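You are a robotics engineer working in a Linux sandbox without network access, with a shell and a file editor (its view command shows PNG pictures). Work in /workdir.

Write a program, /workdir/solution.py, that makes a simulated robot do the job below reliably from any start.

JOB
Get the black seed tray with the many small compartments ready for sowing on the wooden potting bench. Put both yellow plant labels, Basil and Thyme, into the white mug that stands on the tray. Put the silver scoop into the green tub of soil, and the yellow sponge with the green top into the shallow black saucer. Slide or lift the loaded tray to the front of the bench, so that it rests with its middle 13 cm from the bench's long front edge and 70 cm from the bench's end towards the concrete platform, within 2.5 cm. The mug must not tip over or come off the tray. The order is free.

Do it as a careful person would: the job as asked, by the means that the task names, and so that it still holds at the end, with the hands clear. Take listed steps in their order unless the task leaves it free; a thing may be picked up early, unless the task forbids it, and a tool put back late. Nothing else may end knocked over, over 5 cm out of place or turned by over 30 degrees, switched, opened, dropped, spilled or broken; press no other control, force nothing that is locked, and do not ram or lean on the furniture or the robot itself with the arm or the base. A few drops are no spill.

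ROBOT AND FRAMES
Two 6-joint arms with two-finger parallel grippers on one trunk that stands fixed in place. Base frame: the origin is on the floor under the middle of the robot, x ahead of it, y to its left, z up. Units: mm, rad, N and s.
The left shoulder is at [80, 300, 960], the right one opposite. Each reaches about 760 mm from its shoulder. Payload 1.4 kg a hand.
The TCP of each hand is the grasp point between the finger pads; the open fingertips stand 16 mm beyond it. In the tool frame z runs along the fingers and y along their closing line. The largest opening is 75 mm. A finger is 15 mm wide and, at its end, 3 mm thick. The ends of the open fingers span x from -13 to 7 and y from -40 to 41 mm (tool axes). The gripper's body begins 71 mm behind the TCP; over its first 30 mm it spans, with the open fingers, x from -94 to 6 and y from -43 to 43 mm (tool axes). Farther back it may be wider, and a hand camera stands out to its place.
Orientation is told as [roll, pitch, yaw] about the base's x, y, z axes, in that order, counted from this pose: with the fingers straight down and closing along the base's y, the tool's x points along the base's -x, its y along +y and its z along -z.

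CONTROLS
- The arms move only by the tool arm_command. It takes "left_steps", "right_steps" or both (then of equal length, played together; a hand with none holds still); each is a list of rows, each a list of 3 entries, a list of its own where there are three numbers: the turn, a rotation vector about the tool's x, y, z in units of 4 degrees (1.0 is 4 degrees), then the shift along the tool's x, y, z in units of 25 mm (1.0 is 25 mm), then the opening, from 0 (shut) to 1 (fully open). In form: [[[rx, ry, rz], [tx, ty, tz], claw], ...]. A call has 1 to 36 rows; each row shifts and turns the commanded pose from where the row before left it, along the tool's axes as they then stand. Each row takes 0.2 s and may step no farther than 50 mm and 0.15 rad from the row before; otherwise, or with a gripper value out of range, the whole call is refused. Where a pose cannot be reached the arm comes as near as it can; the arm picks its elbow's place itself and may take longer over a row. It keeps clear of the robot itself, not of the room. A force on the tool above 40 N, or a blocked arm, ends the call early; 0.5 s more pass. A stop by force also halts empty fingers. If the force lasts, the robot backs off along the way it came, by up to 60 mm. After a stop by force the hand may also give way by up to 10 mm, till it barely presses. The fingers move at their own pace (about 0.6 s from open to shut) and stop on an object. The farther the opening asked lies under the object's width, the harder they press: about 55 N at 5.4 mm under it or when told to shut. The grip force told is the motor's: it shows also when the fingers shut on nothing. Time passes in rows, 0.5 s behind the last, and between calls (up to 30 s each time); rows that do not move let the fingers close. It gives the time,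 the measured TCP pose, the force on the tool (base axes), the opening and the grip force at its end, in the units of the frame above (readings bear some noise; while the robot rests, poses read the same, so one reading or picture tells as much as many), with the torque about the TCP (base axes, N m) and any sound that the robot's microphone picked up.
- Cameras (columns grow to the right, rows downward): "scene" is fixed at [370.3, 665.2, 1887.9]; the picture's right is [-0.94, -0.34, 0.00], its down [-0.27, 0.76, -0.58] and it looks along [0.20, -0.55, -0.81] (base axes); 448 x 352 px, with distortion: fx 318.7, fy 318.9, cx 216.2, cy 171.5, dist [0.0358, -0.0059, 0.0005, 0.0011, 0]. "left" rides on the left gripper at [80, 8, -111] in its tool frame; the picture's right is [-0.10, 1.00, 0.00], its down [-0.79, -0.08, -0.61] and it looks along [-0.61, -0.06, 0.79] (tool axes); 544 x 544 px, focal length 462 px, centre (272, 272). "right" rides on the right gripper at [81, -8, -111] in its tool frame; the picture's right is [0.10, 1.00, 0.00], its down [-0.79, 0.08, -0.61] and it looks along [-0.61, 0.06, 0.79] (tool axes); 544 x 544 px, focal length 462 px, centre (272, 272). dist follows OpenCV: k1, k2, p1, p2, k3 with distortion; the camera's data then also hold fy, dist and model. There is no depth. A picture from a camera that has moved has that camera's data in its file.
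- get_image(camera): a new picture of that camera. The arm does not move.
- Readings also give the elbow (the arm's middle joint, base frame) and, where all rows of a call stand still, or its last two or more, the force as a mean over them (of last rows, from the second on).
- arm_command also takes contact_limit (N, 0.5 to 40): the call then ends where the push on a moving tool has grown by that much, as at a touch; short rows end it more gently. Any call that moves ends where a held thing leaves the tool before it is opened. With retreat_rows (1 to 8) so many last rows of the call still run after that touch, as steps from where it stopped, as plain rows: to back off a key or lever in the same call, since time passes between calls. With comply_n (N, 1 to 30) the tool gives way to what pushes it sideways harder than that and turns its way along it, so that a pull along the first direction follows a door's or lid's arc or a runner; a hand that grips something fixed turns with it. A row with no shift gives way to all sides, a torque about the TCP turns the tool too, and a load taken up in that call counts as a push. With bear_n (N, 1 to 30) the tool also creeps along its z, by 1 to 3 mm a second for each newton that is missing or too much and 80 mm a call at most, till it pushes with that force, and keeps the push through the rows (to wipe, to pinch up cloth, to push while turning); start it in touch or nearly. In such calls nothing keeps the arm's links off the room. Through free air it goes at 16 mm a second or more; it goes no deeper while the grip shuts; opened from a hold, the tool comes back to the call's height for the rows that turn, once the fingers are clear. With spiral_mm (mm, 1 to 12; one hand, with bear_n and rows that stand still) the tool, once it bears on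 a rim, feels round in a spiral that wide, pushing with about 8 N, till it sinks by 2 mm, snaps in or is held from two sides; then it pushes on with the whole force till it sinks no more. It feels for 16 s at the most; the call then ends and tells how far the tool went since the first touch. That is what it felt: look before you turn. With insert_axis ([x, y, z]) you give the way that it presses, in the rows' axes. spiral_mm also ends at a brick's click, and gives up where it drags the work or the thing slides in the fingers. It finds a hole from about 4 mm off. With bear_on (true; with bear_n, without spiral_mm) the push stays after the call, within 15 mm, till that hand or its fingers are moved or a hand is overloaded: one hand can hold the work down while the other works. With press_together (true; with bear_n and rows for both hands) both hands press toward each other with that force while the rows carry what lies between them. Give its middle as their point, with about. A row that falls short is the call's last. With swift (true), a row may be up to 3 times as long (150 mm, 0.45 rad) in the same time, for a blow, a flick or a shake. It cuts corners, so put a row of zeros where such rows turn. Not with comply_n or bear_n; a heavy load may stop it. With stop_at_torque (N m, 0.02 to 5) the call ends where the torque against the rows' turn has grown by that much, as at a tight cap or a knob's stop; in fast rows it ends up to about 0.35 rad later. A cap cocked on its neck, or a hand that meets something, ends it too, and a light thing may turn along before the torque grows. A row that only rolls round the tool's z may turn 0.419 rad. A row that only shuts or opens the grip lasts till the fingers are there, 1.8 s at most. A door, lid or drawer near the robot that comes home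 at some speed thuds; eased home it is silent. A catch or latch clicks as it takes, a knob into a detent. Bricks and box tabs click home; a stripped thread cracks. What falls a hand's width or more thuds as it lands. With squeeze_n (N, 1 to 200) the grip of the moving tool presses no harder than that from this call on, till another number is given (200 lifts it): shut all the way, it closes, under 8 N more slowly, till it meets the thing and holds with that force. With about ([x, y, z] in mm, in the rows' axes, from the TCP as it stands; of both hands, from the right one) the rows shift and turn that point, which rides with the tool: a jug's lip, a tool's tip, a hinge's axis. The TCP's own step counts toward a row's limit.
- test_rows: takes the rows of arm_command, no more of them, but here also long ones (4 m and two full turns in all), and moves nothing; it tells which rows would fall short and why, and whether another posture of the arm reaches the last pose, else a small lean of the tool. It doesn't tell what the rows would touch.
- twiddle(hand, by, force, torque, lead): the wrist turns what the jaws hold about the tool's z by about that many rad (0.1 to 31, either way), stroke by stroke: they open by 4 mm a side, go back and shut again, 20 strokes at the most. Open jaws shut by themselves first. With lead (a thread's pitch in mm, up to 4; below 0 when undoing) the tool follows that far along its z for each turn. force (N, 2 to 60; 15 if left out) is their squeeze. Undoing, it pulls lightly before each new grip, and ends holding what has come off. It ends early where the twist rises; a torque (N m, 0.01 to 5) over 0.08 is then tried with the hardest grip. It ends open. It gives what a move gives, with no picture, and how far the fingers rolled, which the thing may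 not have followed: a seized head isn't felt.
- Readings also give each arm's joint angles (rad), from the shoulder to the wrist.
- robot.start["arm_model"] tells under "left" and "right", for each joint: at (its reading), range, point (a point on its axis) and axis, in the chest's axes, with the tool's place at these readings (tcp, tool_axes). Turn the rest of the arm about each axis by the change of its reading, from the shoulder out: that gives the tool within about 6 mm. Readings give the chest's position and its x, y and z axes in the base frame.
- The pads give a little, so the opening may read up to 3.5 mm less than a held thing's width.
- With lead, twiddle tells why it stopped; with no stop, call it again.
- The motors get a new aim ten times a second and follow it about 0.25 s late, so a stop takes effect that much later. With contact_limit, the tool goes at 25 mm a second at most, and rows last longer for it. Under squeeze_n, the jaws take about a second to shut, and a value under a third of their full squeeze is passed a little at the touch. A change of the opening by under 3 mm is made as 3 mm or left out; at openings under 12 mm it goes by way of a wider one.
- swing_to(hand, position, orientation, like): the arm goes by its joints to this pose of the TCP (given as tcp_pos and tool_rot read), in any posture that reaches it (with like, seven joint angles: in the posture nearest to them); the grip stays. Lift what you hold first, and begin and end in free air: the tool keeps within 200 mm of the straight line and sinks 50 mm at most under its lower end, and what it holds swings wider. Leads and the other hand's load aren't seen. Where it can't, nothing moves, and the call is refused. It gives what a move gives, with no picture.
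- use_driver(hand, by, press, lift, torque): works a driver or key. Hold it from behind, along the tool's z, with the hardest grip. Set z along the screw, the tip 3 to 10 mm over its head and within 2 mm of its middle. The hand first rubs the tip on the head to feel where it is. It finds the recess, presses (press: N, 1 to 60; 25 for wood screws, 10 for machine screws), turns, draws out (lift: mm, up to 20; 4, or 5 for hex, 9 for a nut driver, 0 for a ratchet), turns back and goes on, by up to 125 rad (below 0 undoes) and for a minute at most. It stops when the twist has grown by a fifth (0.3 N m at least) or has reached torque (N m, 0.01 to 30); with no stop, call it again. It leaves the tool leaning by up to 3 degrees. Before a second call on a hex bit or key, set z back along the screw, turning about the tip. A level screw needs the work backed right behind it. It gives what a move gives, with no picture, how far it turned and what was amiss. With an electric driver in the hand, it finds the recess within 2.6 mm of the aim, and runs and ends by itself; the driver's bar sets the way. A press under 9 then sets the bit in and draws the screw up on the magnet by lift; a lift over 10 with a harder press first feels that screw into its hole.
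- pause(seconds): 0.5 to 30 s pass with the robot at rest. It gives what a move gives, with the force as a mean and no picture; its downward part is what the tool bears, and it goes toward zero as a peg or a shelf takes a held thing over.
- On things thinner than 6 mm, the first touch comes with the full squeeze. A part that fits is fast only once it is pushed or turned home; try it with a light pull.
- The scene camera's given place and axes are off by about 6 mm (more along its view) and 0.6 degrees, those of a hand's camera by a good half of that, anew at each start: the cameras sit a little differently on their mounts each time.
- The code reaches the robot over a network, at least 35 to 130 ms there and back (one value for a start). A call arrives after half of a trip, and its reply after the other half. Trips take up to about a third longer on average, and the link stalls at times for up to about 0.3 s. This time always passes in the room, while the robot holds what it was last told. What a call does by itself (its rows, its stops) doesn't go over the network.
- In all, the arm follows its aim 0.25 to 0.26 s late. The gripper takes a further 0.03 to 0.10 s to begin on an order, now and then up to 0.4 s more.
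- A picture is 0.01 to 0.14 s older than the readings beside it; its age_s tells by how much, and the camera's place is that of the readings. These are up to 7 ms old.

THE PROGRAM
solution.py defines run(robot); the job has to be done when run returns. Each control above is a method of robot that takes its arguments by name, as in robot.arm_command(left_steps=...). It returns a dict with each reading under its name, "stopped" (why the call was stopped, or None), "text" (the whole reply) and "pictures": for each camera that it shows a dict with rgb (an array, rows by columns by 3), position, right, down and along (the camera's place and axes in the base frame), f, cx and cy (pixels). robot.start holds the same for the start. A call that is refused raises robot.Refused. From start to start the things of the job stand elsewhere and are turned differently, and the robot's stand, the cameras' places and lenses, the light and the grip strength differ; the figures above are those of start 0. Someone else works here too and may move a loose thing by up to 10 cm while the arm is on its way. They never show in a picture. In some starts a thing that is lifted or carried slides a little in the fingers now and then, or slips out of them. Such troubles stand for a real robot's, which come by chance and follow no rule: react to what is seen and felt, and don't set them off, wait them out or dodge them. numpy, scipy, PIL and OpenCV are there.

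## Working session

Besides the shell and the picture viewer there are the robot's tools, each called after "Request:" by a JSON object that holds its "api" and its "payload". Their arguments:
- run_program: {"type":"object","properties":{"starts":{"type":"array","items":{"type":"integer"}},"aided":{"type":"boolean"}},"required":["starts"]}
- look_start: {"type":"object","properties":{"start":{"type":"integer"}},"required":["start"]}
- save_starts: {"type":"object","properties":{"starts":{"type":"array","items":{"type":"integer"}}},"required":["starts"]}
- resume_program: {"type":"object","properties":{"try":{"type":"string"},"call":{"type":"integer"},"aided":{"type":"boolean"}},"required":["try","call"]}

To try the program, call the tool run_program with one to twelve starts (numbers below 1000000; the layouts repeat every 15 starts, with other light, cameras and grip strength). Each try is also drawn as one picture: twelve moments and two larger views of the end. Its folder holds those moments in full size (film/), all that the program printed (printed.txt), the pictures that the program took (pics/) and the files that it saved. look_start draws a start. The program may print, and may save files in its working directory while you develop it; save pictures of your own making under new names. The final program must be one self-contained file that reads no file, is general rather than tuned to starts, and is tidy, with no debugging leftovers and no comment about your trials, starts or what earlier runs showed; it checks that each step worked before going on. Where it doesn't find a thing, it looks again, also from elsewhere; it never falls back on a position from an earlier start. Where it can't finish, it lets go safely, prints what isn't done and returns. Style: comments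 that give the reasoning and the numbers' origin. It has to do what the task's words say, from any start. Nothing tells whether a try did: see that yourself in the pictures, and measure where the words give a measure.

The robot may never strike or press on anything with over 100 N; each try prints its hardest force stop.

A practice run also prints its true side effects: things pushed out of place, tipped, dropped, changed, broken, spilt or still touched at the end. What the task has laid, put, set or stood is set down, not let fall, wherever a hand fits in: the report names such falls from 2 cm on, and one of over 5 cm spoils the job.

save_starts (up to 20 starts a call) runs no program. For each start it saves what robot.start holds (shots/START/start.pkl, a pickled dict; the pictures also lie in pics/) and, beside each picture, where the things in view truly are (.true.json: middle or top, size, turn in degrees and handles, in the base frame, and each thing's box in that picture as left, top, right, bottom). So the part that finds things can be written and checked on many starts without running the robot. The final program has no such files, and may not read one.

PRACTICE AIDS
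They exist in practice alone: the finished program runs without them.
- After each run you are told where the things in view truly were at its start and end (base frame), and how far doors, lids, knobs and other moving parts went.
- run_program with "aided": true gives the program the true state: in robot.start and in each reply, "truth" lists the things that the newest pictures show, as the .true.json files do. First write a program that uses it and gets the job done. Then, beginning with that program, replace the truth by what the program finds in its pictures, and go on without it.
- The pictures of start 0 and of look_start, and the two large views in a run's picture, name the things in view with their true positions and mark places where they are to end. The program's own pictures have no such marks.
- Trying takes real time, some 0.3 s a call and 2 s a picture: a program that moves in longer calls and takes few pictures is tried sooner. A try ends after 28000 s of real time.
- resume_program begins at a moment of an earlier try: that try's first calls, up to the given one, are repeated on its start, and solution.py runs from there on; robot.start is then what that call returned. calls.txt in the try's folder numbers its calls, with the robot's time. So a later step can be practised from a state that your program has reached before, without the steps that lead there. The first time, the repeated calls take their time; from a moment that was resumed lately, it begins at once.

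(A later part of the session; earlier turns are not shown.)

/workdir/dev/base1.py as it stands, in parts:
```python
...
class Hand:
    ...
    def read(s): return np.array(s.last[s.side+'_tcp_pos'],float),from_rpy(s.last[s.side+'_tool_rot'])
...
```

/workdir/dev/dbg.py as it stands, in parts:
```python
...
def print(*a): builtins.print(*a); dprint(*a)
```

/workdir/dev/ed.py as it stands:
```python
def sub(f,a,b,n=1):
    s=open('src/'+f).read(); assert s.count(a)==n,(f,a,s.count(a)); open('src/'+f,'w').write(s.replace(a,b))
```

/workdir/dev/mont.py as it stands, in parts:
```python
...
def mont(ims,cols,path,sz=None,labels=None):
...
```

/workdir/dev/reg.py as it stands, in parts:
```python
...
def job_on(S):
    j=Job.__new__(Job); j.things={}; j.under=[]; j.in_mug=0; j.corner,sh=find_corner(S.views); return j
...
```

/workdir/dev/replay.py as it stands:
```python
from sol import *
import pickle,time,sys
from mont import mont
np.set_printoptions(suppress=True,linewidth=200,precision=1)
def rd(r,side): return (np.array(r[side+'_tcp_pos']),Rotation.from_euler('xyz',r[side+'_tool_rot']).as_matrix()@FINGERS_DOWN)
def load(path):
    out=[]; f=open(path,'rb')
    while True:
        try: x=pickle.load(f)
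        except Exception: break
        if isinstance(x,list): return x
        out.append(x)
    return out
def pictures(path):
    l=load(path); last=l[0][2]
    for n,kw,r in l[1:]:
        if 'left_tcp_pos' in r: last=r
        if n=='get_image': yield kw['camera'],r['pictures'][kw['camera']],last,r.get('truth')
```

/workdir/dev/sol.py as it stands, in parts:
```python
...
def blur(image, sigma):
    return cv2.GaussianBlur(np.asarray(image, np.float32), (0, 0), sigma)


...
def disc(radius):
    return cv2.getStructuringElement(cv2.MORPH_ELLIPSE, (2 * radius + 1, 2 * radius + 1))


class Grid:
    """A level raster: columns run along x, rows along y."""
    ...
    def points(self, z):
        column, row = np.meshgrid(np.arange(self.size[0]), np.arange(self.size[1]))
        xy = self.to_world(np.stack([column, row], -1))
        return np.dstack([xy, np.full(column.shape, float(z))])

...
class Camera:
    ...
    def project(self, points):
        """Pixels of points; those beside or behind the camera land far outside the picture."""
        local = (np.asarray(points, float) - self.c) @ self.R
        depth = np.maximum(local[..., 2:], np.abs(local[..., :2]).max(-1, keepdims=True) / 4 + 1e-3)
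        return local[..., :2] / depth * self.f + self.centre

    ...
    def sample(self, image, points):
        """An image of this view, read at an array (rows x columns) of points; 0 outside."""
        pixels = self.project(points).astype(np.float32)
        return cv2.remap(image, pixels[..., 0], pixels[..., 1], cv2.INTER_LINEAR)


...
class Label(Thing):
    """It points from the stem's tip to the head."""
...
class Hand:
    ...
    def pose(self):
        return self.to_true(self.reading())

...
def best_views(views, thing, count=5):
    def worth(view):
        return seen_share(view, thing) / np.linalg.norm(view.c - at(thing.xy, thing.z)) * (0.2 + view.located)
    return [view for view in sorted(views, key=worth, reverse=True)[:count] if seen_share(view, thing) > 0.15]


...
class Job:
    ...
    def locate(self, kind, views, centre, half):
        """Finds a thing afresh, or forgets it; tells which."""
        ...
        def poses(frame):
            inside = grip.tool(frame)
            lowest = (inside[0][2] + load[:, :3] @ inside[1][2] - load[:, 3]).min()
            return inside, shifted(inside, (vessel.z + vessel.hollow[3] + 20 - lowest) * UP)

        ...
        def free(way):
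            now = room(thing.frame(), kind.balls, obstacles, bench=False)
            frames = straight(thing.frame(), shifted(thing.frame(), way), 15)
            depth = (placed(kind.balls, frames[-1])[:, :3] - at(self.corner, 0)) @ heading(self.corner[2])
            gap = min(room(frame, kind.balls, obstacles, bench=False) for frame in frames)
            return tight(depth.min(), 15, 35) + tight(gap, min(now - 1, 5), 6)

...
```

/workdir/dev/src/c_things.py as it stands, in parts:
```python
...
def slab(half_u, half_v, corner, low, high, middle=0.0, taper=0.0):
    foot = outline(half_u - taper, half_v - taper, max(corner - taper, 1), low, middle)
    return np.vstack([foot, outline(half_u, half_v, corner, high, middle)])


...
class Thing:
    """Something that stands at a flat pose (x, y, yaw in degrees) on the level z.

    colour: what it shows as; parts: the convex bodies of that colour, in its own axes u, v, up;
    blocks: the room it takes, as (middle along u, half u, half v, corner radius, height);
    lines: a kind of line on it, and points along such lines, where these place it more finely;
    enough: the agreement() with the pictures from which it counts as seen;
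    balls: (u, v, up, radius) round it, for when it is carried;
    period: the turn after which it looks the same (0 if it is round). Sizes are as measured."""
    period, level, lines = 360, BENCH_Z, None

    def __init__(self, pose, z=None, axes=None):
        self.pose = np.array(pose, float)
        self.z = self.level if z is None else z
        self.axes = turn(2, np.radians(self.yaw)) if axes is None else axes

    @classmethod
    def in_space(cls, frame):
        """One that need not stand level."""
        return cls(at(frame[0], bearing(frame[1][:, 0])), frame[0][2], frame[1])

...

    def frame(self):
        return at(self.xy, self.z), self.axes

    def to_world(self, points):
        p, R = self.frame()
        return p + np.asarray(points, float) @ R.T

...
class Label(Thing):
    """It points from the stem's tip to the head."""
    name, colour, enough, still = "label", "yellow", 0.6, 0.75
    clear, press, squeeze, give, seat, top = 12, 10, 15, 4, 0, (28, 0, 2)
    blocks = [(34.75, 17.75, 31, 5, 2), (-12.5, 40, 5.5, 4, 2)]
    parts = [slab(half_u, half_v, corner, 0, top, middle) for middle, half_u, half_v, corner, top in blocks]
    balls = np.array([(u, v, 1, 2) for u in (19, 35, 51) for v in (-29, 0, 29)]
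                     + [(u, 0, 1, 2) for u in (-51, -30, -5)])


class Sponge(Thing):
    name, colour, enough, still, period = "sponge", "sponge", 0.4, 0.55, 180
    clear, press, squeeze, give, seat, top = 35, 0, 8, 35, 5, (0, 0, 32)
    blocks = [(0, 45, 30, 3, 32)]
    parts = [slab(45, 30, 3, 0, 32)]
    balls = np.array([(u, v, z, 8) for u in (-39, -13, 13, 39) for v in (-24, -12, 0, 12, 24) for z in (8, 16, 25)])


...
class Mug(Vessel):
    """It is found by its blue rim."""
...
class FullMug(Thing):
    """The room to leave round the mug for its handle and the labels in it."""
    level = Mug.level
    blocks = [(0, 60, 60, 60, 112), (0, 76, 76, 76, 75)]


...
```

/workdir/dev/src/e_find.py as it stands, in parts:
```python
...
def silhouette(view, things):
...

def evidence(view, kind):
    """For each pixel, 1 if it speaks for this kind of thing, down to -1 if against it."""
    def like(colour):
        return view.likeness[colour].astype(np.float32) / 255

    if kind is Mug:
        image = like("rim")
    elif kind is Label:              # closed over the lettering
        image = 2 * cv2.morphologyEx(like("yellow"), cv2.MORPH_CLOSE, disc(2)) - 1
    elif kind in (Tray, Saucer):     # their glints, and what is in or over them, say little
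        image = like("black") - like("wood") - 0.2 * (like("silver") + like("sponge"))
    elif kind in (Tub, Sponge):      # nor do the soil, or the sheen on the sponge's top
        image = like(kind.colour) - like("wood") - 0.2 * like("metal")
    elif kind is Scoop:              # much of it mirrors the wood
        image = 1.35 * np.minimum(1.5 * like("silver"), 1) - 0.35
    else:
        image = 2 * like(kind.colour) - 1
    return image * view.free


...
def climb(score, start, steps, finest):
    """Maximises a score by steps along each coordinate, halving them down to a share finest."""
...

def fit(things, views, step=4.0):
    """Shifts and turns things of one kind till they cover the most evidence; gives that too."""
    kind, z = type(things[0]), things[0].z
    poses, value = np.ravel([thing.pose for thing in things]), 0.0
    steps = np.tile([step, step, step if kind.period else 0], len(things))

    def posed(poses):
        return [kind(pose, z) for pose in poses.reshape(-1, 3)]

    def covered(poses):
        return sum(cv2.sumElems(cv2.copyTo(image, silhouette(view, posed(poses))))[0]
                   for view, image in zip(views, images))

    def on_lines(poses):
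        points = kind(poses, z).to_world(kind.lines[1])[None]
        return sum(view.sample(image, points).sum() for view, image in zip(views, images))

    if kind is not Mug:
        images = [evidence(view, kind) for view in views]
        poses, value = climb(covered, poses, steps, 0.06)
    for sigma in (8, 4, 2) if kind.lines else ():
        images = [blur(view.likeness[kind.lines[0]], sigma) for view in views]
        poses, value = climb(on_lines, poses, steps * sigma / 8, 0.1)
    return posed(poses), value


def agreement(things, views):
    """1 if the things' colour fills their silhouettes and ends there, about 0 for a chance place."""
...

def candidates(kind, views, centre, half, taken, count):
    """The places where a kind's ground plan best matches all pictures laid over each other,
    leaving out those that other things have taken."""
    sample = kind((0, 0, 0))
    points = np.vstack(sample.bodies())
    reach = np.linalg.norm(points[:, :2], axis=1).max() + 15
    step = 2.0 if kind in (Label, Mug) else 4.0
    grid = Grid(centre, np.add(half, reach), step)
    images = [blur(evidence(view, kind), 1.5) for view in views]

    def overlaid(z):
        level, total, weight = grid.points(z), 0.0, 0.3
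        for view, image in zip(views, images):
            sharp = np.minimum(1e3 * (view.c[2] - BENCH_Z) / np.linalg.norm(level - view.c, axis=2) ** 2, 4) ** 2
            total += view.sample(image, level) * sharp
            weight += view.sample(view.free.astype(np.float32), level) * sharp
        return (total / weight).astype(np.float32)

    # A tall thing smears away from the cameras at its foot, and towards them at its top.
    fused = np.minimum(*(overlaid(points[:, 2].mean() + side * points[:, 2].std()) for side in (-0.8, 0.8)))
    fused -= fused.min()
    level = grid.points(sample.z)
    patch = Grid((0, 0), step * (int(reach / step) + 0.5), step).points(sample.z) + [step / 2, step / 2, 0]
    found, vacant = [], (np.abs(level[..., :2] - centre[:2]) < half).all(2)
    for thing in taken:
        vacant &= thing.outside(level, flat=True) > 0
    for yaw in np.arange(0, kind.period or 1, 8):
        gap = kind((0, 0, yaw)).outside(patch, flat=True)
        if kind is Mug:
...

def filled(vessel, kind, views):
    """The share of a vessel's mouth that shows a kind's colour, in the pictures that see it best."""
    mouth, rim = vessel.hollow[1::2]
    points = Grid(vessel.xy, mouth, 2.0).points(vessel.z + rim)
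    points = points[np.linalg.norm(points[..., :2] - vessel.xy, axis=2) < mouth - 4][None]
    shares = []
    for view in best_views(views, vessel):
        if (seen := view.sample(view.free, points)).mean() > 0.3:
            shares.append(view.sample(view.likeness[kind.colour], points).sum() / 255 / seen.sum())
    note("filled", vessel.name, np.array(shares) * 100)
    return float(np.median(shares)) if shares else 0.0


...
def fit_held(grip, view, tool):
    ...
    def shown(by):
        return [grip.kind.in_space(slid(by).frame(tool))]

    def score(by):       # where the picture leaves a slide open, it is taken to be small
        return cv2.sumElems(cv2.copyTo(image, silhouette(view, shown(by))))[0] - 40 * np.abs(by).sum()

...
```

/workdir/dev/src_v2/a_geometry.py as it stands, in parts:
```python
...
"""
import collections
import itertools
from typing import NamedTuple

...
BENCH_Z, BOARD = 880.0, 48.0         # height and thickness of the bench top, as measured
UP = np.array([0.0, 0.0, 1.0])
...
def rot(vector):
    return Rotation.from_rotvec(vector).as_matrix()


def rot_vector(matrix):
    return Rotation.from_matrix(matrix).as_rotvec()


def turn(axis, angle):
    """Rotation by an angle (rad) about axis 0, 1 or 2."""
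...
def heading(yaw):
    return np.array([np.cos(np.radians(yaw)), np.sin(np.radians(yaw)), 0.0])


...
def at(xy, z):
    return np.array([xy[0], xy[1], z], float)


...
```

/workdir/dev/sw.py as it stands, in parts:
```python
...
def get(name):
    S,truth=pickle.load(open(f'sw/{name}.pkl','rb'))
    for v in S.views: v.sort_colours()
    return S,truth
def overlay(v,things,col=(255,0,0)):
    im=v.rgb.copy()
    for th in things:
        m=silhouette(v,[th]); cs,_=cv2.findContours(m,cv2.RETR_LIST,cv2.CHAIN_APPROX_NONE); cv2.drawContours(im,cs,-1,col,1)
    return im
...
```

```bash
cd /workdir/dev; for d in ../runs/017*; do echo == $d; grep "DROP\|^survey\|^drag\|Looking again, as [^d]\|Not done" $d/debug.txt | cut -c1-200; done
```

```text
== ../runs/017_start30
survey at 106.5 in_mug 0 [([510.0, -170.0, 883.0], 0.0, 2, [880.0, 885.0]), ([495.0, -239.0, 881.0], 7.0, 0, [880.0, 882.0])]
DROP label 0.54 [ 561.1  -63.8 1016.4] [ 0.5 -0.3  0.8]
survey at 328.3 in_mug 0 [([626.0, -109.0, 881.0], -66.0, 0, [880.0, 882.0]), ([495.0, -239.0, 881.0], 7.0, 0, [880.0, 882.0])]
DROP label 0.59 [ 564.1  -92.3 1015.4] [ 0.6 -0.4  0.7]
survey at 497.2 in_mug 0 [([626.0, -109.0, 881.0], -66.0, 0, [880.0, 882.0]), ([572.0, -120.0, 883.0], 20.0, 2, [880.0, 886.0])]
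DROP label 0.73 [ 580.4  -16.2 1076. ] [ 0.8 -0.2  0.6]
survey at 666.4 in_mug 0 [([626.0, -109.0, 881.0], -66.0, 0, [880.0, 882.0]), ([600.0, 9.0, 981.0], 36.0, 62, [934.0, 1027.0])]
Looking again, as the label was not found.
survey at 853.8 in_mug 1 [([581.0, 27.0, 977.0], -47.0, 53, [932.0, 1022.0]), ([600.0, 11.0, 980.0], 51.0, 59, [934.0, 1025.0])]
Not done: the labels are not both in the mug.
== ../runs/017_start31
survey at 104.2 in_mug 0 [([560.0, -170.0, 881.0], 0.0, 0, [880.0, 882.0]), ([546.0, -234.0, 882.0], -19.0, 4, [878.0, 886.0])]
DROP label 0.54 [ 629.3  -88.4 1008.6] [ 0.4 -0.3  0.9]
survey at 317.4 in_mug 0 [([560.0, -170.0, 881.0], 0.0, 0, [880.0, 882.0]), ([623.0, -99.0, 882.0], -40.0, 1, [880.0, 884.0])]
DROP label 0.59 [ 667.4   23.9 1061.3] [0.7 0.1 0.7]
survey at 487.2 in_mug 0 [([560.0, -170.0, 881.0], 0.0, 0, [880.0, 882.0]), ([744.0, 7.0, 933.0], -29.0, 86, [882.0, 984.0])]
DROP label 0.73 [ 612.7   24.2 1087.6] [ 0.9 -0.1  0.4]
survey at 659.1 in_mug 0 [([864.0, 39.0, 881.0], -100.0, 180, [880.0, 882.0]), ([744.0, 7.0, 933.0], -28.0, 88, [882.0, 984.0])]
Looking again, as the label was not found.
survey at 765.7 in_mug 0 [([864.0, 39.0, 881.0], -100.0, 180, [880.0, 882.0]), ([744.0, 7.0, 933.0], -28.0, 88, [882.0, 984.0])]
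Not done: the labels are not both in the mug.
== ../runs/017_start32
survey at 109.8 in_mug 0 [([509.0, -170.0, 883.0], -2.0, 2, [880.0, 885.0]), ([520.0, -230.0, 881.0], 0.0, 0, [880.0, 882.0])]
DROP label 0.54 [ 599.8  -36.  1038.5] [ 0.7 -0.3  0.7]
survey at 338.4 in_mug 0 [([447.0, -63.0, 881.0], -101.0, 0, [880.0, 882.0]), ([520.0, -230.0, 881.0], 0.0, 0, [880.0, 882.0])]
DROP label 0.59 [ 603.8  -74.1 1025.1] [ 0.6 -0.3  0.7]
survey at 517.1 in_mug 0 [([447.0, -63.0, 881.0], -101.0, 0, [880.0, 882.0]), ([643.0, -133.0, 881.0], 41.0, 0, [880.0, 882.0])]
DROP label 0.73 [ 637.8   -6.4 1067.1] [ 0.7 -0.3  0.6]
survey at 697.7 in_mug 1 [([447.0, -63.0, 881.0], -101.0, 0, [880.0, 882.0]), ([622.0, 41.0, 975.0], 51.0, 129, [934.0, 1017.0])]
Looking again, as the label could not be gripped.
survey at 1051.7 in_mug 0 [([447.0, -63.0, 881.0], -101.0, 0, [880.0, 882.0]), ([622.0, 41.0, 975.0], 51.0, 129, [934.0, 1017.0])]
Not done: the labels are not both in the mug.
== ../runs/017_start33
survey at 103.5 in_mug 0 [([510.0, -170.0, 882.0], 0.0, 1, [880.0, 884.0]), ([491.0, -259.0, 881.0], -7.0, 0, [880.0, 882.0])]
DROP label 0.54 [ 557.3  -49.4 1013.7] [ 0.6 -0.3  0.8]
survey at 270.1 in_mug 0 [([642.0, -89.0, 881.0], -172.0, 180, [880.0, 882.0]), ([491.0, -259.0, 881.0], -7.0, 0, [880.0, 882.0])]
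DROP label 0.59 [ 564.7  -78.6 1019.8] [ 0.6 -0.3  0.7]
survey at 436.6 in_mug 0 [([642.0, -89.0, 881.0], -172.0, 180, [880.0, 882.0]), ([535.0, -47.0, 881.0], -66.0, 0, [880.0, 882.0])]
Looking again, as the label is out of reach.
survey at 544.1 in_mug 0 [([642.0, -89.0, 881.0], -172.0, 180, [880.0, 882.0]), ([535.0, -47.0, 881.0], -66.0, 0, [880.0, 882.0])]
Looking again, as the label is out of reach.
survey at 653.7 in_mug 0 [([642.0, -89.0, 881.0], -172.0, 180, [880.0, 882.0]), ([535.0, -47.0, 881.0], -66.0, 0, [880.0, 882.0])]
drag sponge [-75.2  27.4   0. ] 35.0
dragged t 692.9 true [ 535.8 -107.3  924.3] read-aim [13.  -2.8  9.1] [ 0.2 -3.1 -0.6] roll -0.9 F [5.6, 0.3, 3.2] open 0.0 0.0 None []
survey at 863.9 in_mug 0 [([642.0, -89.0, 881.0], -172.0, 180, [880.0, 882.0]), ([522.0, -32.0, 881.0], -85.0, 0, [880.0, 882.0])]
Not done: the labels are not both in the mug.
== ../runs/017_start34
survey at 106.4 in_mug 0 [([510.0, -170.0, 881.0], 1.0, 0, [880.0, 882.0]), ([494.0, -221.0, 883.0], -76.0, 0, [882.0, 884.0])]
DROP label 0.61 [ 581.5  -62.2 1028.4] [ 0.7 -0.   0.7]
survey at 278.0 in_mug 0 [([510.0, -170.0, 881.0], 1.0, 0, [880.0, 882.0]), ([592.0, -66.0, 894.0], 85.0, 143, [865.0, 923.0])]
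DROP label 0.59 [ 572.8  -17.2 1056. ] [ 0.8 -0.2  0.6]
survey at 448.6 in_mug 0 [([722.0, -133.0, 881.0], 23.0, 0, [880.0, 882.0]), ([592.0, -66.0, 894.0], 86.0, 144, [866.0, 922.0])]
Looking again, as the label was not found.
survey at 559.9 in_mug 0 [([722.0, -133.0, 881.0], 23.0, 0, [880.0, 882.0]), ([592.0, -66.0, 894.0], 86.0, 144, [866.0, 922.0])]
Looking again, as the label was not found.
survey at 671.1 in_mug 0 [([722.0, -133.0, 881.0], 23.0, 0, [880.0, 882.0]), ([592.0, -66.0, 894.0], 86.0, 144, [866.0, 922.0])]
drag sponge [-91.9 -77.1   0. ] 45.0
dragged t 712.0 true [ 562.1 -189.9  923.2] read-aim [12.8  8.   8. ] [ 1.  -3.5  0.7] roll -0.1 F [5.6, 2.8, 1.7] open 0.4 0.0 None []
survey at 878.0 in_mug 0 [([722.0, -133.0, 881.0], 23.0, 0, [880.0, 882.0]), ([565.0, -58.0, 881.0], 84.0, 180, [880.0, 882.0])]
Not done: the labels are not both in the mug.
== ../runs/017_start38
survey at 103.8 in_mug 0 [([509.0, -170.0, 883.0], -2.0, 2, [880.0, 885.0]), ([520.0, -230.0, 881.0], 0.0, 0, [880.0, 882.0])]
DROP label 0.72 [ 619.9    3.4 1075.9] [ 0.8 -0.2  0.5]
survey at 320.2 in_mug 1 [([635.0, 25.0, 976.0], 24.0, 52, [934.0, 1018.0]), ([520.0, -230.0, 881.0], 0.0, 0, [880.0, 882.0])]
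DROP label 0.88 [ 618.4   24.3 1113.6] [ 1.  -0.   0.3]
survey at 488.2 in_mug 1 [([632.0, 24.0, 976.0], 15.0, 52, [934.0, 1018.0]), ([633.0, 27.0, 976.0], -164.0, 128, [934.0, 1018.0])]
Looking again, as the label was not found.
survey at 592.6 in_mug 1 [([632.0, 24.0, 976.0], 15.0, 52, [934.0, 1018.0]), ([633.0, 27.0, 976.0], -164.0, 128, [934.0, 1018.0])]
Looking again, as the label was not found.
survey at 697.4 in_mug 1 [([632.0, 24.0, 976.0], 15.0, 52, [934.0, 1018.0]), ([633.0, 27.0, 976.0], -164.0, 128, [934.0, 1018.0])]
Not done: the labels are not both in the mug.
```

```bash
cd /workdir/dev; (python3 sw.py 017_start30 017_start31 017_start32 & python3 sw.py 017_start33 017_start34 017_start38; wait); ls sw | grep 017 | tr '\n' ' '; sed -n '/survey at 697/,/survey at 1051/p' ../runs/017_start32/debug.txt | cut -c1-190 | head -40; grep -n "^sponge\|^labels\|filled mug" ../runs/017_start3[034]/debug.txt | cut -c9-170
```

```text
017_start30_0.pkl 017_start30_1.pkl 017_start30_2.pkl 017_start30_3.pkl 017_start30_4.pkl 017_start31_0.pkl 017_start31_1.pkl 017_start31_2.pkl 017_start31_3.pkl 017_start31_4.pkl 017_start32_0.pkl 017_start32_1.pkl 017_start32_2.pkl 017_start32_3.pkl 017_start32_4.pkl 017_start33_0.pkl 017_start33_1.pkl 017_start33_2.pkl 017_start33_3.pkl 017_start33_4.pkl 017_start33_5.pkl 017_start34_0.pkl 017_start34_1.pkl 017_start34_2.pkl 017_start34_3.pkl 017_start34_4.pkl 017_start34_5.pkl 017_start38_0.pkl 017_start38_1.pkl 017_start38_2.pkl 017_start38_3.pkl 017_start38_4.pkl survey at 697.7 in_mug 1 [([447.0, -63.0, 881.0], -101.0, 0, [880.0, 882.0]), ([622.0, 41.0, 975.0], 51.0, 129, [934.0, 1017.0])]
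filled tub [0. 0. 0. 0. 0.]
plan right label [ 35.  -18.7  16.6] [-20.   0.  90.]
confirm label [0.1 0.4 0.2] 0.95 0.96 True
touch t 734.8 true [484.1 -83.9 895.9] read-aim [ 0.1 -0.6 11.7] [ 0.1 -0.6  0.5] roll -0.4 F [6.3, 2.2, 7.4] open 48.1 0.3 None []
down t 737.3 true [484.1 -84.2 895.8] read-aim [ 0.1 -0.9 11.5] [ 0.3 -1.2  0.5] roll -0.2 F [-3.4, -2.5, 3.3] open 48.1 0.0 None []
confirm label [ 0.   0.2 -0.4] 0.7 0.71 True
labels [array([450.3, -61.1, 349. ])] 0.97
plan right label [ 35.  -18.7  16.6] [-20.   0.  90.]
confirm label [-0.5  0.6  0.2] 0.94 0.95 True
touch t 795.2 true [480.8 -84.8 896.3] read-aim [-0.5  1.  11.9] [ 0.3 -0.6  0.6] roll -0.1 F [5.3, 1.9, 7.4] open 48.1 0.1 None []
down t 795.2 true [480.8 -84.8 896.3] read-aim [-0.5  1.  11.9] [ 0.3 -0.6  0.6] roll -0.1 F [5.3, 1.9, 7.4] open 48.1 0.1 None []
confirm label [ 0.   0.5 -0.5] 0.68 0.68 True
labels [array([450.2, -61.1, 348.8])] 0.96
plan right label [ 35.  -17.2  16.5] [-15.   0.  90.]
confirm label [-0.4  0.5  0.5] 0.93 0.94 True
touch t 854.7 true [481.  -83.6 895.9] read-aim [-0.7  0.7  9.9] [ 0.3 -0.2  0.6] roll -0.2 F [6.8, 3.0, 7.5] open 48.1 0.6 None []
down t 854.7 true [481.  -83.6 895.9] read-aim [-0.7  0.7  9.9] [ 0.3 -0.2  0.6] roll -0.2 F [6.8, 3.0, 7.5] open 48.1 0.6 None []
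confirm label [ 0.   0.1 -0.2] 0.66 0.66 True
labels [array([450.1, -61.3, 348.8])] 0.96
plan right label [ 35.  -17.2  16.5] [-15.   0.  90.]
confirm label [-0.2  0.8  0.4] 0.93 0.95 True
touch t 912.9 true [481.6 -83.4 896.2] read-aim [-0.1  0.3 12.6] [ 0.4 -0.7  0.8] roll -0.3 F [5.5, 1.7, 5.9] open 48.1 0.2 None []
down t 915.4 true [481.9 -83.7 896.1] read-aim [ 0.1 -0.  12.5] [ 0.3 -1.2  0.7] roll -0.2 F [-5.4, -2.6, 3.9] open 48.1 0.0 None []
confirm label [-0.1  0.1 -0.2] 0.67 0.68 True
labels [array([450.1, -60.9, 348.8])] 0.96
Looking again, as the label could not be gripped.
corner [449.3 620.    0.2] 0.042874437 22
tray [647.6  82.4   6.4] 0.77
mug [631.7  38.    0. ] 0.46
tub [678.  422.6   0. ] 0.81
sponge [ 634.6 -344.1  176.2] 0.48
saucer [ 632.8 -347.7    0. ] 0.62
brush [ 540.  -556.2   91. ] 0.75
filled tub [0. 0. 0. 0. 0.]
scoop [485.5 410.3  94.2] 0.58
filled mug [1.3 3.2 2.6 2.5]
labels [array([449.1, -61.1, 349.2]), array([ 644.9, -345.3,  176. ])] 0.0
labels [array([449.1, -61.1, 349.2])] 0.96
survey at 1051.7 in_mug 0 [([447.0, -63.0, 881.0], -101.0, 0, [880.0, 882.0]), ([622.0, 41.0, 975.0], 51.0, 129, [934.0, 1017.0])]
017_start30/debug.txt:5:sponge [ 616.6 -176.4   61. ] 0.97
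017_start30/debug.txt:10:filled mug [0. 0. 0. 0.]
017_start30/debug.txt:11:labels [array([ 489.1, -238.3,   96.8]), array([ 505. , -169.4,   90.5])] 0.96
017_start30/debug.txt:41:sponge [ 659.3 -402.4  169.5] 0.62
017_start30/debug.txt:46:filled mug [0. 0. 0. 0. 0.]
017_start30/debug.txt:47:labels [array([ 490.1, -237.9,   96.5]), array([ 621.7, -107.6,   23.5])] 0.96
017_start30/debug.txt:63:sponge [ 658.3 -401.4  170. ] 0.63
017_start30/debug.txt:68:filled mug [0. 0. 0. 0.]
017_start30/debug.txt:69:labels [array([ 568. , -118.1,  111.2]), array([ 620.2, -107.9,   23.2])] 0.96
017_start30/debug.txt:85:sponge [ 660.6 -401.9  167.5] 0.63
017_start30/debug.txt:90:filled mug [23.9  2.3 19.5  0.   0. ]
017_start30/debug.txt:91:labels [array([ 622.7, -107.4,   24. ]), array([ 668.9, -414.1,  152. ])] 0.0
017_start30/debug.txt:92:labels [array([ 622.7, -107.4,   24. ])] 0.64
017_start30/debug.txt:107:filled mug [44.9]
017_start30/debug.txt:114:sponge [ 658.1 -402.7  170.2] 0.62
017_start30/debug.txt:119:filled mug [42.6 89.1 69.1 35.  83.1]
017_start30/debug.txt:120:labels [array([ 669.8, -401.9,  176. ])] 0.0
017_start33/debug.txt:5:sponge [ 597.6 -132.2  106.5] 0.98
017_start33/debug.txt:10:filled mug [0. 0. 0. 0.]
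017_start33/debug.txt:11:labels [array([ 486.6, -260.4,   83. ]), array([ 506.6, -171.6,   89.8])] 0.97
017_start33/debug.txt:27:sponge [ 597.6 -132.2  106. ] 0.88
017_start33/debug.txt:32:filled mug [0. 0. 0. 0. 0.]
017_start33/debug.txt:33:labels [array([ 486.7, -260.8,   83.1]), array([ 622. , -133.8,  198.4])] 0.87
017_start33/debug.txt:49:sponge [ 599.8 -131.9  105.8] 0.85
017_start33/debug.txt:54:filled mug [0. 0. 0. 0.]
017_start33/debug.txt:55:labels [array([534.1, -47.1,  23.2]), array([639.9, -90.6,  96. ])] 0.56
017_start33/debug.txt:56:labels [array([534.4, -47.1,  23. ])] 0.78
017_start33/debug.txt:64:sponge [ 599.8 -132.7  106. ] 0.87
017_start33/debug.txt:69:filled mug [0. 0. 0. 0. 0.]
017_start33/debug.txt:70:labels [array([533.1, -47.8,  23.4]), array([640.5, -90.9,  98. ])] 0.58
017_start33/debug.txt:71:labels [array([533.6, -47.6,  23.6])] 0.82
017_start33/debug.txt:79:sponge [ 600.1 -132.4  106. ] 0.87
017_start33/debug.txt:84:filled mug [0. 0. 0. 0.]
017_start33/debug.txt:85:labels [array([533.9, -48.3,  23.6]), array([641. , -91.9,  98. ])] 0.57
017_start33/debug.txt:86:labels [array([534.2, -47.9,  23.9])] 0.81
017_start33/debug.txt:93:sponge [ 529.5 -111.5   93. ] 0.91
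017_start33/debug.txt:112:sponge [ 633.1 -351.7  172. ] 0.51
017_start33/debug.txt:117:filled mug [0. 0. 0. 0.]
017_start33/debug.txt:118:labels [array([639.6, -91.7,  97.4]), array([519.6, -33.7,   3.9])] 0.8
017_start34/debug.txt:5:sponge [ 644.  -119.6  122. ] 0.97
017_start34/debug.txt:10:filled mug [0. 0.]
017_start34/debug.txt:11:labels [array([ 494.8, -216.4,   15. ]), array([ 508.9, -165. ,   91.2])] 0.94
017_start34/debug.txt:27:sponge [ 645.5 -118.8  122. ] 0.79
017_start34/debug.txt:32:filled mug [0. 0. 0. 0.]
017_start34/debug.txt:33:labels [array([ 509.8, -163.9,   91.5]), array([629.5, -83.8,  63.9])] 0.81
017_start34/debug.txt:49:sponge [ 645.5 -117.6  120.8] 0.8
017_start34/debug.txt:54:filled mug [0. 0. 0. 0. 0.]
017_start34/debug.txt:55:labels [array([ 722.1, -124.3,  114.5]), array([641.9, -79.8, 279.9])] 0.43
017_start34/debug.txt:56:labels [array([ 722.1, -124.9,  115. ])] 0.49
017_start34/debug.txt:64:sponge [ 646.  -119.6  122. ] 0.72
017_start34/debug.txt:69:filled mug [0. 0. 0. 0. 0.]
017_start34/debug.txt:70:labels [array([ 722.6, -126. ,  114. ]), array([ 674.6, -120.3,  208. ])] 0.44
017_start34/debug.txt:71:labels [array([662.3, -98.8, 208. ])] -0.03
017_start34/debug.txt:79:sponge [ 647.5 -119.8  121.8] 0.72
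017_start34/debug.txt:84:filled mug [0. 0. 0. 0.]
017_start34/debug.txt:85:labels [array([ 723.8, -125.3,  114. ]), array([ 673.8, -118.8,  212. ])] 0.56
017_start34/debug.txt:86:labels [array([ 723.8, -125.3,  113. ])] 0.55
017_start34/debug.txt:93:sponge [ 554.2 -191.4  122. ] 0.99
017_start34/debug.txt:112:sponge [ 636.8 -342.8  175. ] 0.59
017_start34/debug.txt:117:filled mug [0. 0. 0. 0. 0.]
017_start34/debug.txt:118:labels [array([ 722.2, -124.3,  113. ]), array([563.8, -51.1, 355.1])] 0.96
```

```bash
cd /workdir/dev; cat > t23.py <<'E'
from reg import *
ims=[]
for n,k in (('017_start31_2',1),('017_start34_2',1),('017_start33_2',0),('017_start34_2',0)):
    S,T=get(n); x=T['plant label'][k]; p=np.array(x['centre'],float); th=Label((*p[:2],0),p[2])
    for v in best_views(S.views,th,4):
        u,w=v.project(p).astype(int); r=int(v.f*90/np.linalg.norm(v.c-p))
        crop=lambda im:cv2.copyMakeBorder(im,r,r,r,r,cv2.BORDER_CONSTANT)[max(w,0):max(w,0)+2*r,max(u,0):max(u,0)+2*r]
        ims+=[crop(v.rgb),crop(np.dstack([v.likeness['yellow'],v.likeness['sponge'],60*(1-v.free)]))]
mont(ims,8,'a.png',220)
E
python3 t23.py
```

```text
(no output)
```

View /workdir/dev/a.png

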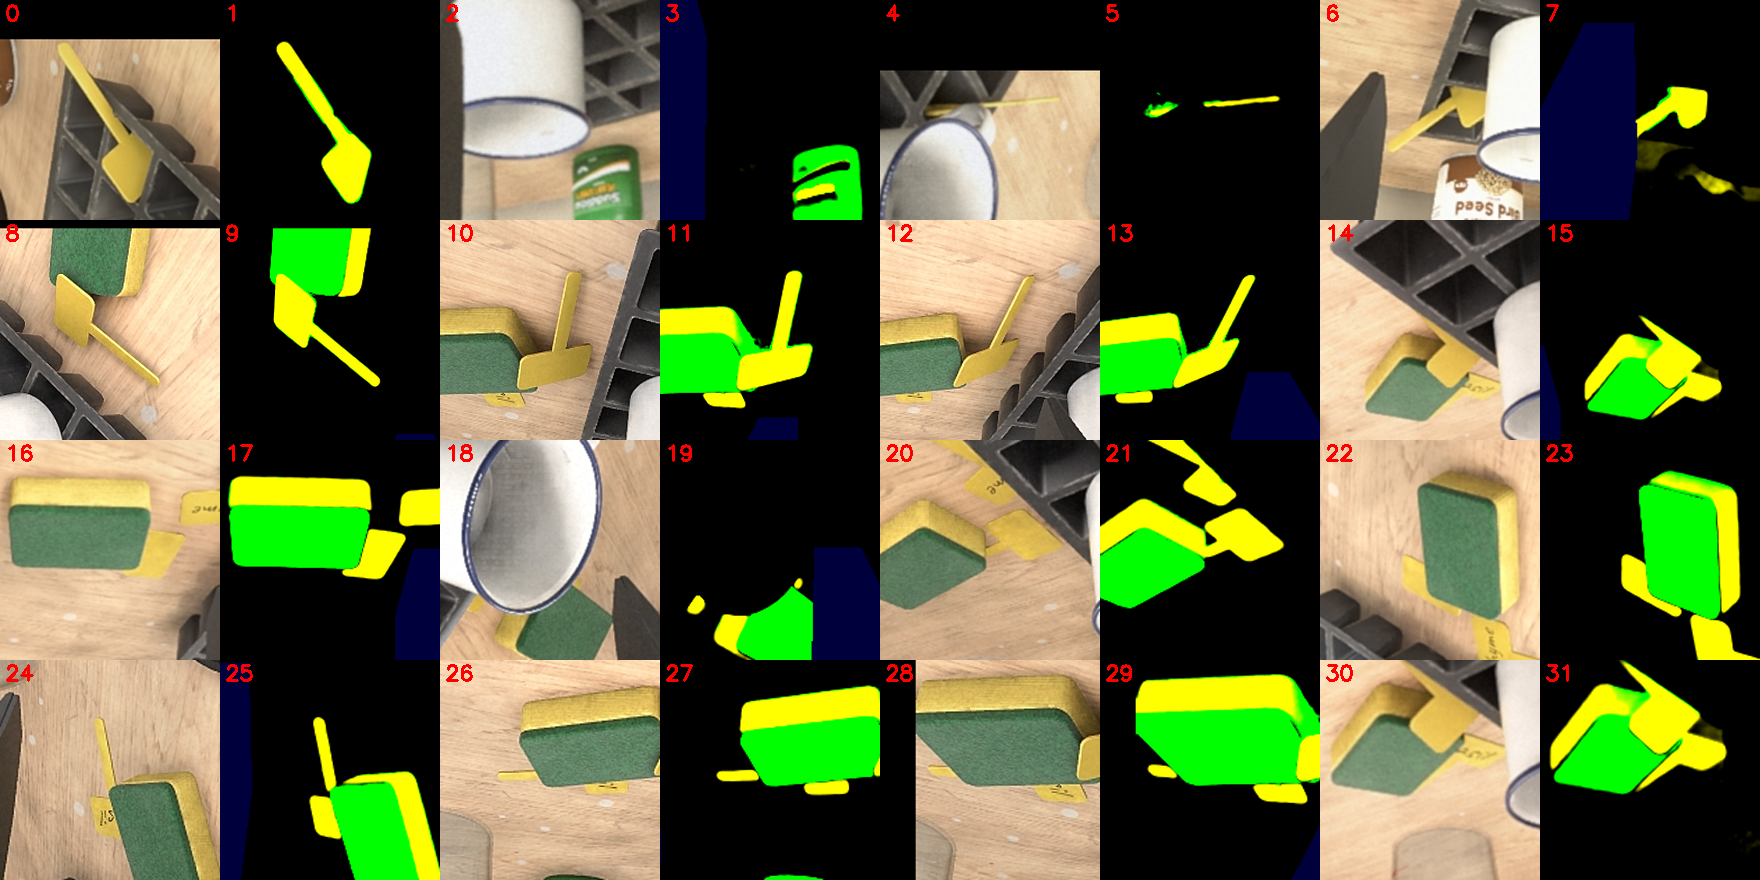

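```bash
cd /workdir/dev; python3 - <<'E'
from ed import sub
sub('a_geometry.py','import collections\n','import collections\nimport copy\n')
# things
sub('c_things.py','''    def frame(self):
        return at(self.xy, self.z), self.axes
''','''    def moved_to(self, pose):
        return type(self)(pose, self.z, turn(2, np.radians(pose[2] - self.yaw)) @ self.axes)

    def frame(self):
        return at(self.xy, self.z), self.axes
''')
sub('c_things.py','period, level, lines = 360, BENCH_Z, None','period, level, lines, lift = 360, BENCH_Z, None, 45')
sub('c_things.py','"label", "yellow", 0.6, 0.75\n    clear, press, squeeze, give, seat, top = 12, 10, 15, 4, 0, (28, 0, 2)','"label", "yellow", 0.6, 0.6\n    clear, press, squeeze, give, seat = 12, 10, 15, 4, 0\n    tops = [(28, 0, 2), (35, 20, 2), (35, -20, 2), (-5, 0, 2), (-38, 0, 2)]')
sub('c_things.py','''class Sponge(Thing):''','''class Stray(Label):
    """A label that fell, and leans on something or stands in a cell of the tray."""
    enough, still, press, lift = 0.35, 0.3, 6, 85


class Sponge(Thing):''')
sub('c_things.py','clear, press, squeeze, give, seat, top = 35, 0, 8, 35, 5, (0, 0, 32)','clear, press, squeeze, give, seat, tops = 35, 0, 8, 35, 5, [(0, 0, 32)]')
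sub('c_things.py','''    level = Mug.level
    blocks = [(0, 60, 60, 60, 112), (0, 76, 76, 76, 75)]
''','''    level, colour = Mug.level, None
    blocks = [(0, 60, 60, 60, 112), (0, 76, 76, 76, 75)]
    parts = [slab(52, 52, 52, 0, 104, taper=10)]
''')
# finding
sub('e_find.py','''    elif kind in (Tray, Saucer):''','''    elif kind is Stray:              # part of it may be hidden in a cell
        image = cv2.morphologyEx(like("yellow"), cv2.MORPH_CLOSE, disc(2)) * 1.4 - 0.4
    elif kind in (Tray, Saucer):''')
sub('e_find.py','''def evidence(view, kind):''','''def without(views, things):
    """Copies of pictures that leave out where the things stand."""
    copies = [copy.copy(view) for view in views]
    for view in copies:
        view.free = view.free * (1 - cv2.dilate(silhouette(view, things), disc(3)))
    return copies


def evidence(view, kind):''')
sub('e_find.py','''def fit(things, views, step=4.0):''','''def covered(things, views, images):
    return sum(cv2.sumElems(cv2.copyTo(image, silhouette(view, things)))[0] for view, image in zip(views, images))


def fit(things, views, step=4.0):''')
sub('e_find.py','''    kind, z = type(things[0]), things[0].z
''','''    kind = type(things[0])
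''')
sub('e_find.py','''        return [kind(pose, z) for pose in poses.reshape(-1, 3)]

    def covered(poses):
        return sum(cv2.sumElems(cv2.copyTo(image, silhouette(view, posed(poses))))[0]
                   for view, image in zip(views, images))
''','''        return [thing.moved_to(pose) for thing, pose in zip(things, poses.reshape(-1, 3))]
''')
sub('e_find.py','points = kind(poses, z).to_world','points = posed(poses)[0].to_world')
sub('e_find.py','climb(covered, poses, steps, 0.06)','climb(lambda poses: covered(posed(poses), views, images), poses, steps, 0.06)')
sub('e_find.py','cv2.sumElems(cv2.copyTo(image, silhouette(view, shown(by))))[0] - 40','covered(shown(by), [view], [image]) - 40')
s=open('src/e_find.py').read()
a=s.index('    def overlaid(z):'); b=s.index('    # A tall thing smears')
s=s[:a-1]+s[b:]
s=s.replace('''    fused = np.minimum(*(overlaid(points[:, 2].mean() + side * points[:, 2].std()) for side in (-0.8, 0.8)))
''','''    levels = points[:, 2].mean() + np.array([-0.8, 0.8]) * points[:, 2].std()
    fused = np.minimum(*(overlaid(views, images, grid.points(z)) for z in levels))
''')
s=s.replace('''def candidates(''','''def overlaid(views, images, points):
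    """The mean of images at points; each counts by how finely it shows a level there."""
    total, weight = 0.0, 0.3
    for view, image in zip(views, images):
        sharp = np.minimum(1e3 * (view.c[2] - BENCH_Z) / np.linalg.norm(points - view.c, axis=2) ** 2, 4) ** 2
        total += view.sample(image, points) * sharp
        weight += view.sample(view.free.astype(np.float32), points) * sharp
    return (total / weight).astype(np.float32)


def candidates(''')
s=s.replace('''def filled(vessel''','''def find_stray(views, centre, half):
    """A label at any height and lean, and its agreement. Its head is where the pictures' yellow meets."""
    grid, levels = Grid(centre, half, 4.0), BENCH_Z + np.arange(10, 100, 10)
    images = [blur(evidence(view, Stray), 1.5) for view in views]
    yellow = np.array([blur(overlaid(views, images, grid.points(z)), 1.5) for z in levels])
    level, row, column = np.unravel_index(yellow.argmax(), yellow.shape)
    head = at(grid.to_world((column, row)), levels[level])
    some = best_views(views, Stray(at(head, 0), head[2]), 6)
    images = [evidence(view, Stray) for view in some]

    def posed(by):
        R = rot(by[3:])
        return Stray.in_space((head + by[:3] - 30 * R[:, 0], R))

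    def score(by):
        return covered([posed(by)], some, images)

    guesses = [np.r_[0, 0, 0, rot_vector(turn(2, yaw) @ turn(1, pitch) @ turn(0, roll))] for yaw, pitch, roll
               in np.radians(list(itertools.product(range(0, 360, 30), range(-75, 76, 30), (-45, 0, 45, 90))))]
    by = max((climb(score, guess, np.array([8, 8, 8, 0.2, 0.2, 0.2]), 0.05)
              for guess in sorted(guesses, key=score)[-6:]), key=lambda result: result[1])[0]
    p, R = posed(by).frame()
    if R[:, 2] @ (UP - heading(0)) < 0:      # both faces are alike; its top is the one that a hand comes at
        p, R = p + 2 * R[:, 2], R @ turn(0, np.pi)
    label = Stray.in_space((p, R))
    return label, agreement([label], best_views(views, label))


def filled(vessel''')
open('src/e_find.py','w').write(s)
E
python3 build.py; cat > t24.py <<'E'
from reg import *
ims=[]
for n in sys.argv[1:]:
    S,T=get(n); j=job_on(S); c,h=Thing(j.corner).to_world([190,-620,0]),(185,580)
    for k in (Tray,Mug,Sponge): j.locate(k,S.views,c,h)
    V=without(S.views,[FullMug(j.things[Mug].pose),j.things[Sponge]])
    t=time.time(); L,q=find_stray(V,c,h); print(n,L.frame()[0],L.axes[:,0]*10,L.axes[:,2]*10,round(q,2),'%.1fs'%(time.time()-t),[(x['centre'],x['tilt']) for x in T['plant label']])
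    for v in (best_views(V,L,6)*6)[:6]:
        p=L.frame()[0]; u,w=v.project(p).astype(int); r=int(v.f*90/np.linalg.norm(v.c-p))
        ims+=[cv2.copyMakeBorder(overlay(v,[L]),r,r,r,r,cv2.BORDER_CONSTANT)[max(w,0):max(w,0)+2*r,max(u,0):max(u,0)+2*r]]
mont(ims,6,'a.png',240)
E
python3 t24.py 017_start31_3 017_start34_2 017_start38_3 016_start37_1
```

```text
017_start31_3 [736.5   5.  944.7] [-9.2  3.7 -1.6] [-0.7  2.3  9.7] 0.49 2.2s [([864.0, 39.0, 881.0], 180), ([744.0, 7.0, 933.0], 88)]
017_start34_2 [612.8 -85.7 904.3] [ 3.7  9.  -2.3] [-0.7  2.7  9.6] 0.42 2.1s [([722.0, -133.0, 881.0], 0), ([592.0, -66.0, 894.0], 144)]
017_start38_3 [ 652.4 -339.5  897.2] [-9.8 -0.   1.9] [1.8 3.9 9.1] 0.0 2.6s [([632.0, 24.0, 976.0], 52), ([633.0, 27.0, 976.0], 128)]
016_start37_1 [ 594.6 -221.2  951.2] [-7.1  0.  -7.1] [-5.  -7.1  5. ] 0.0 2.1s [([562.0, -218.0, 977.0], 53), ([558.0, -224.0, 979.0], 57)]
```

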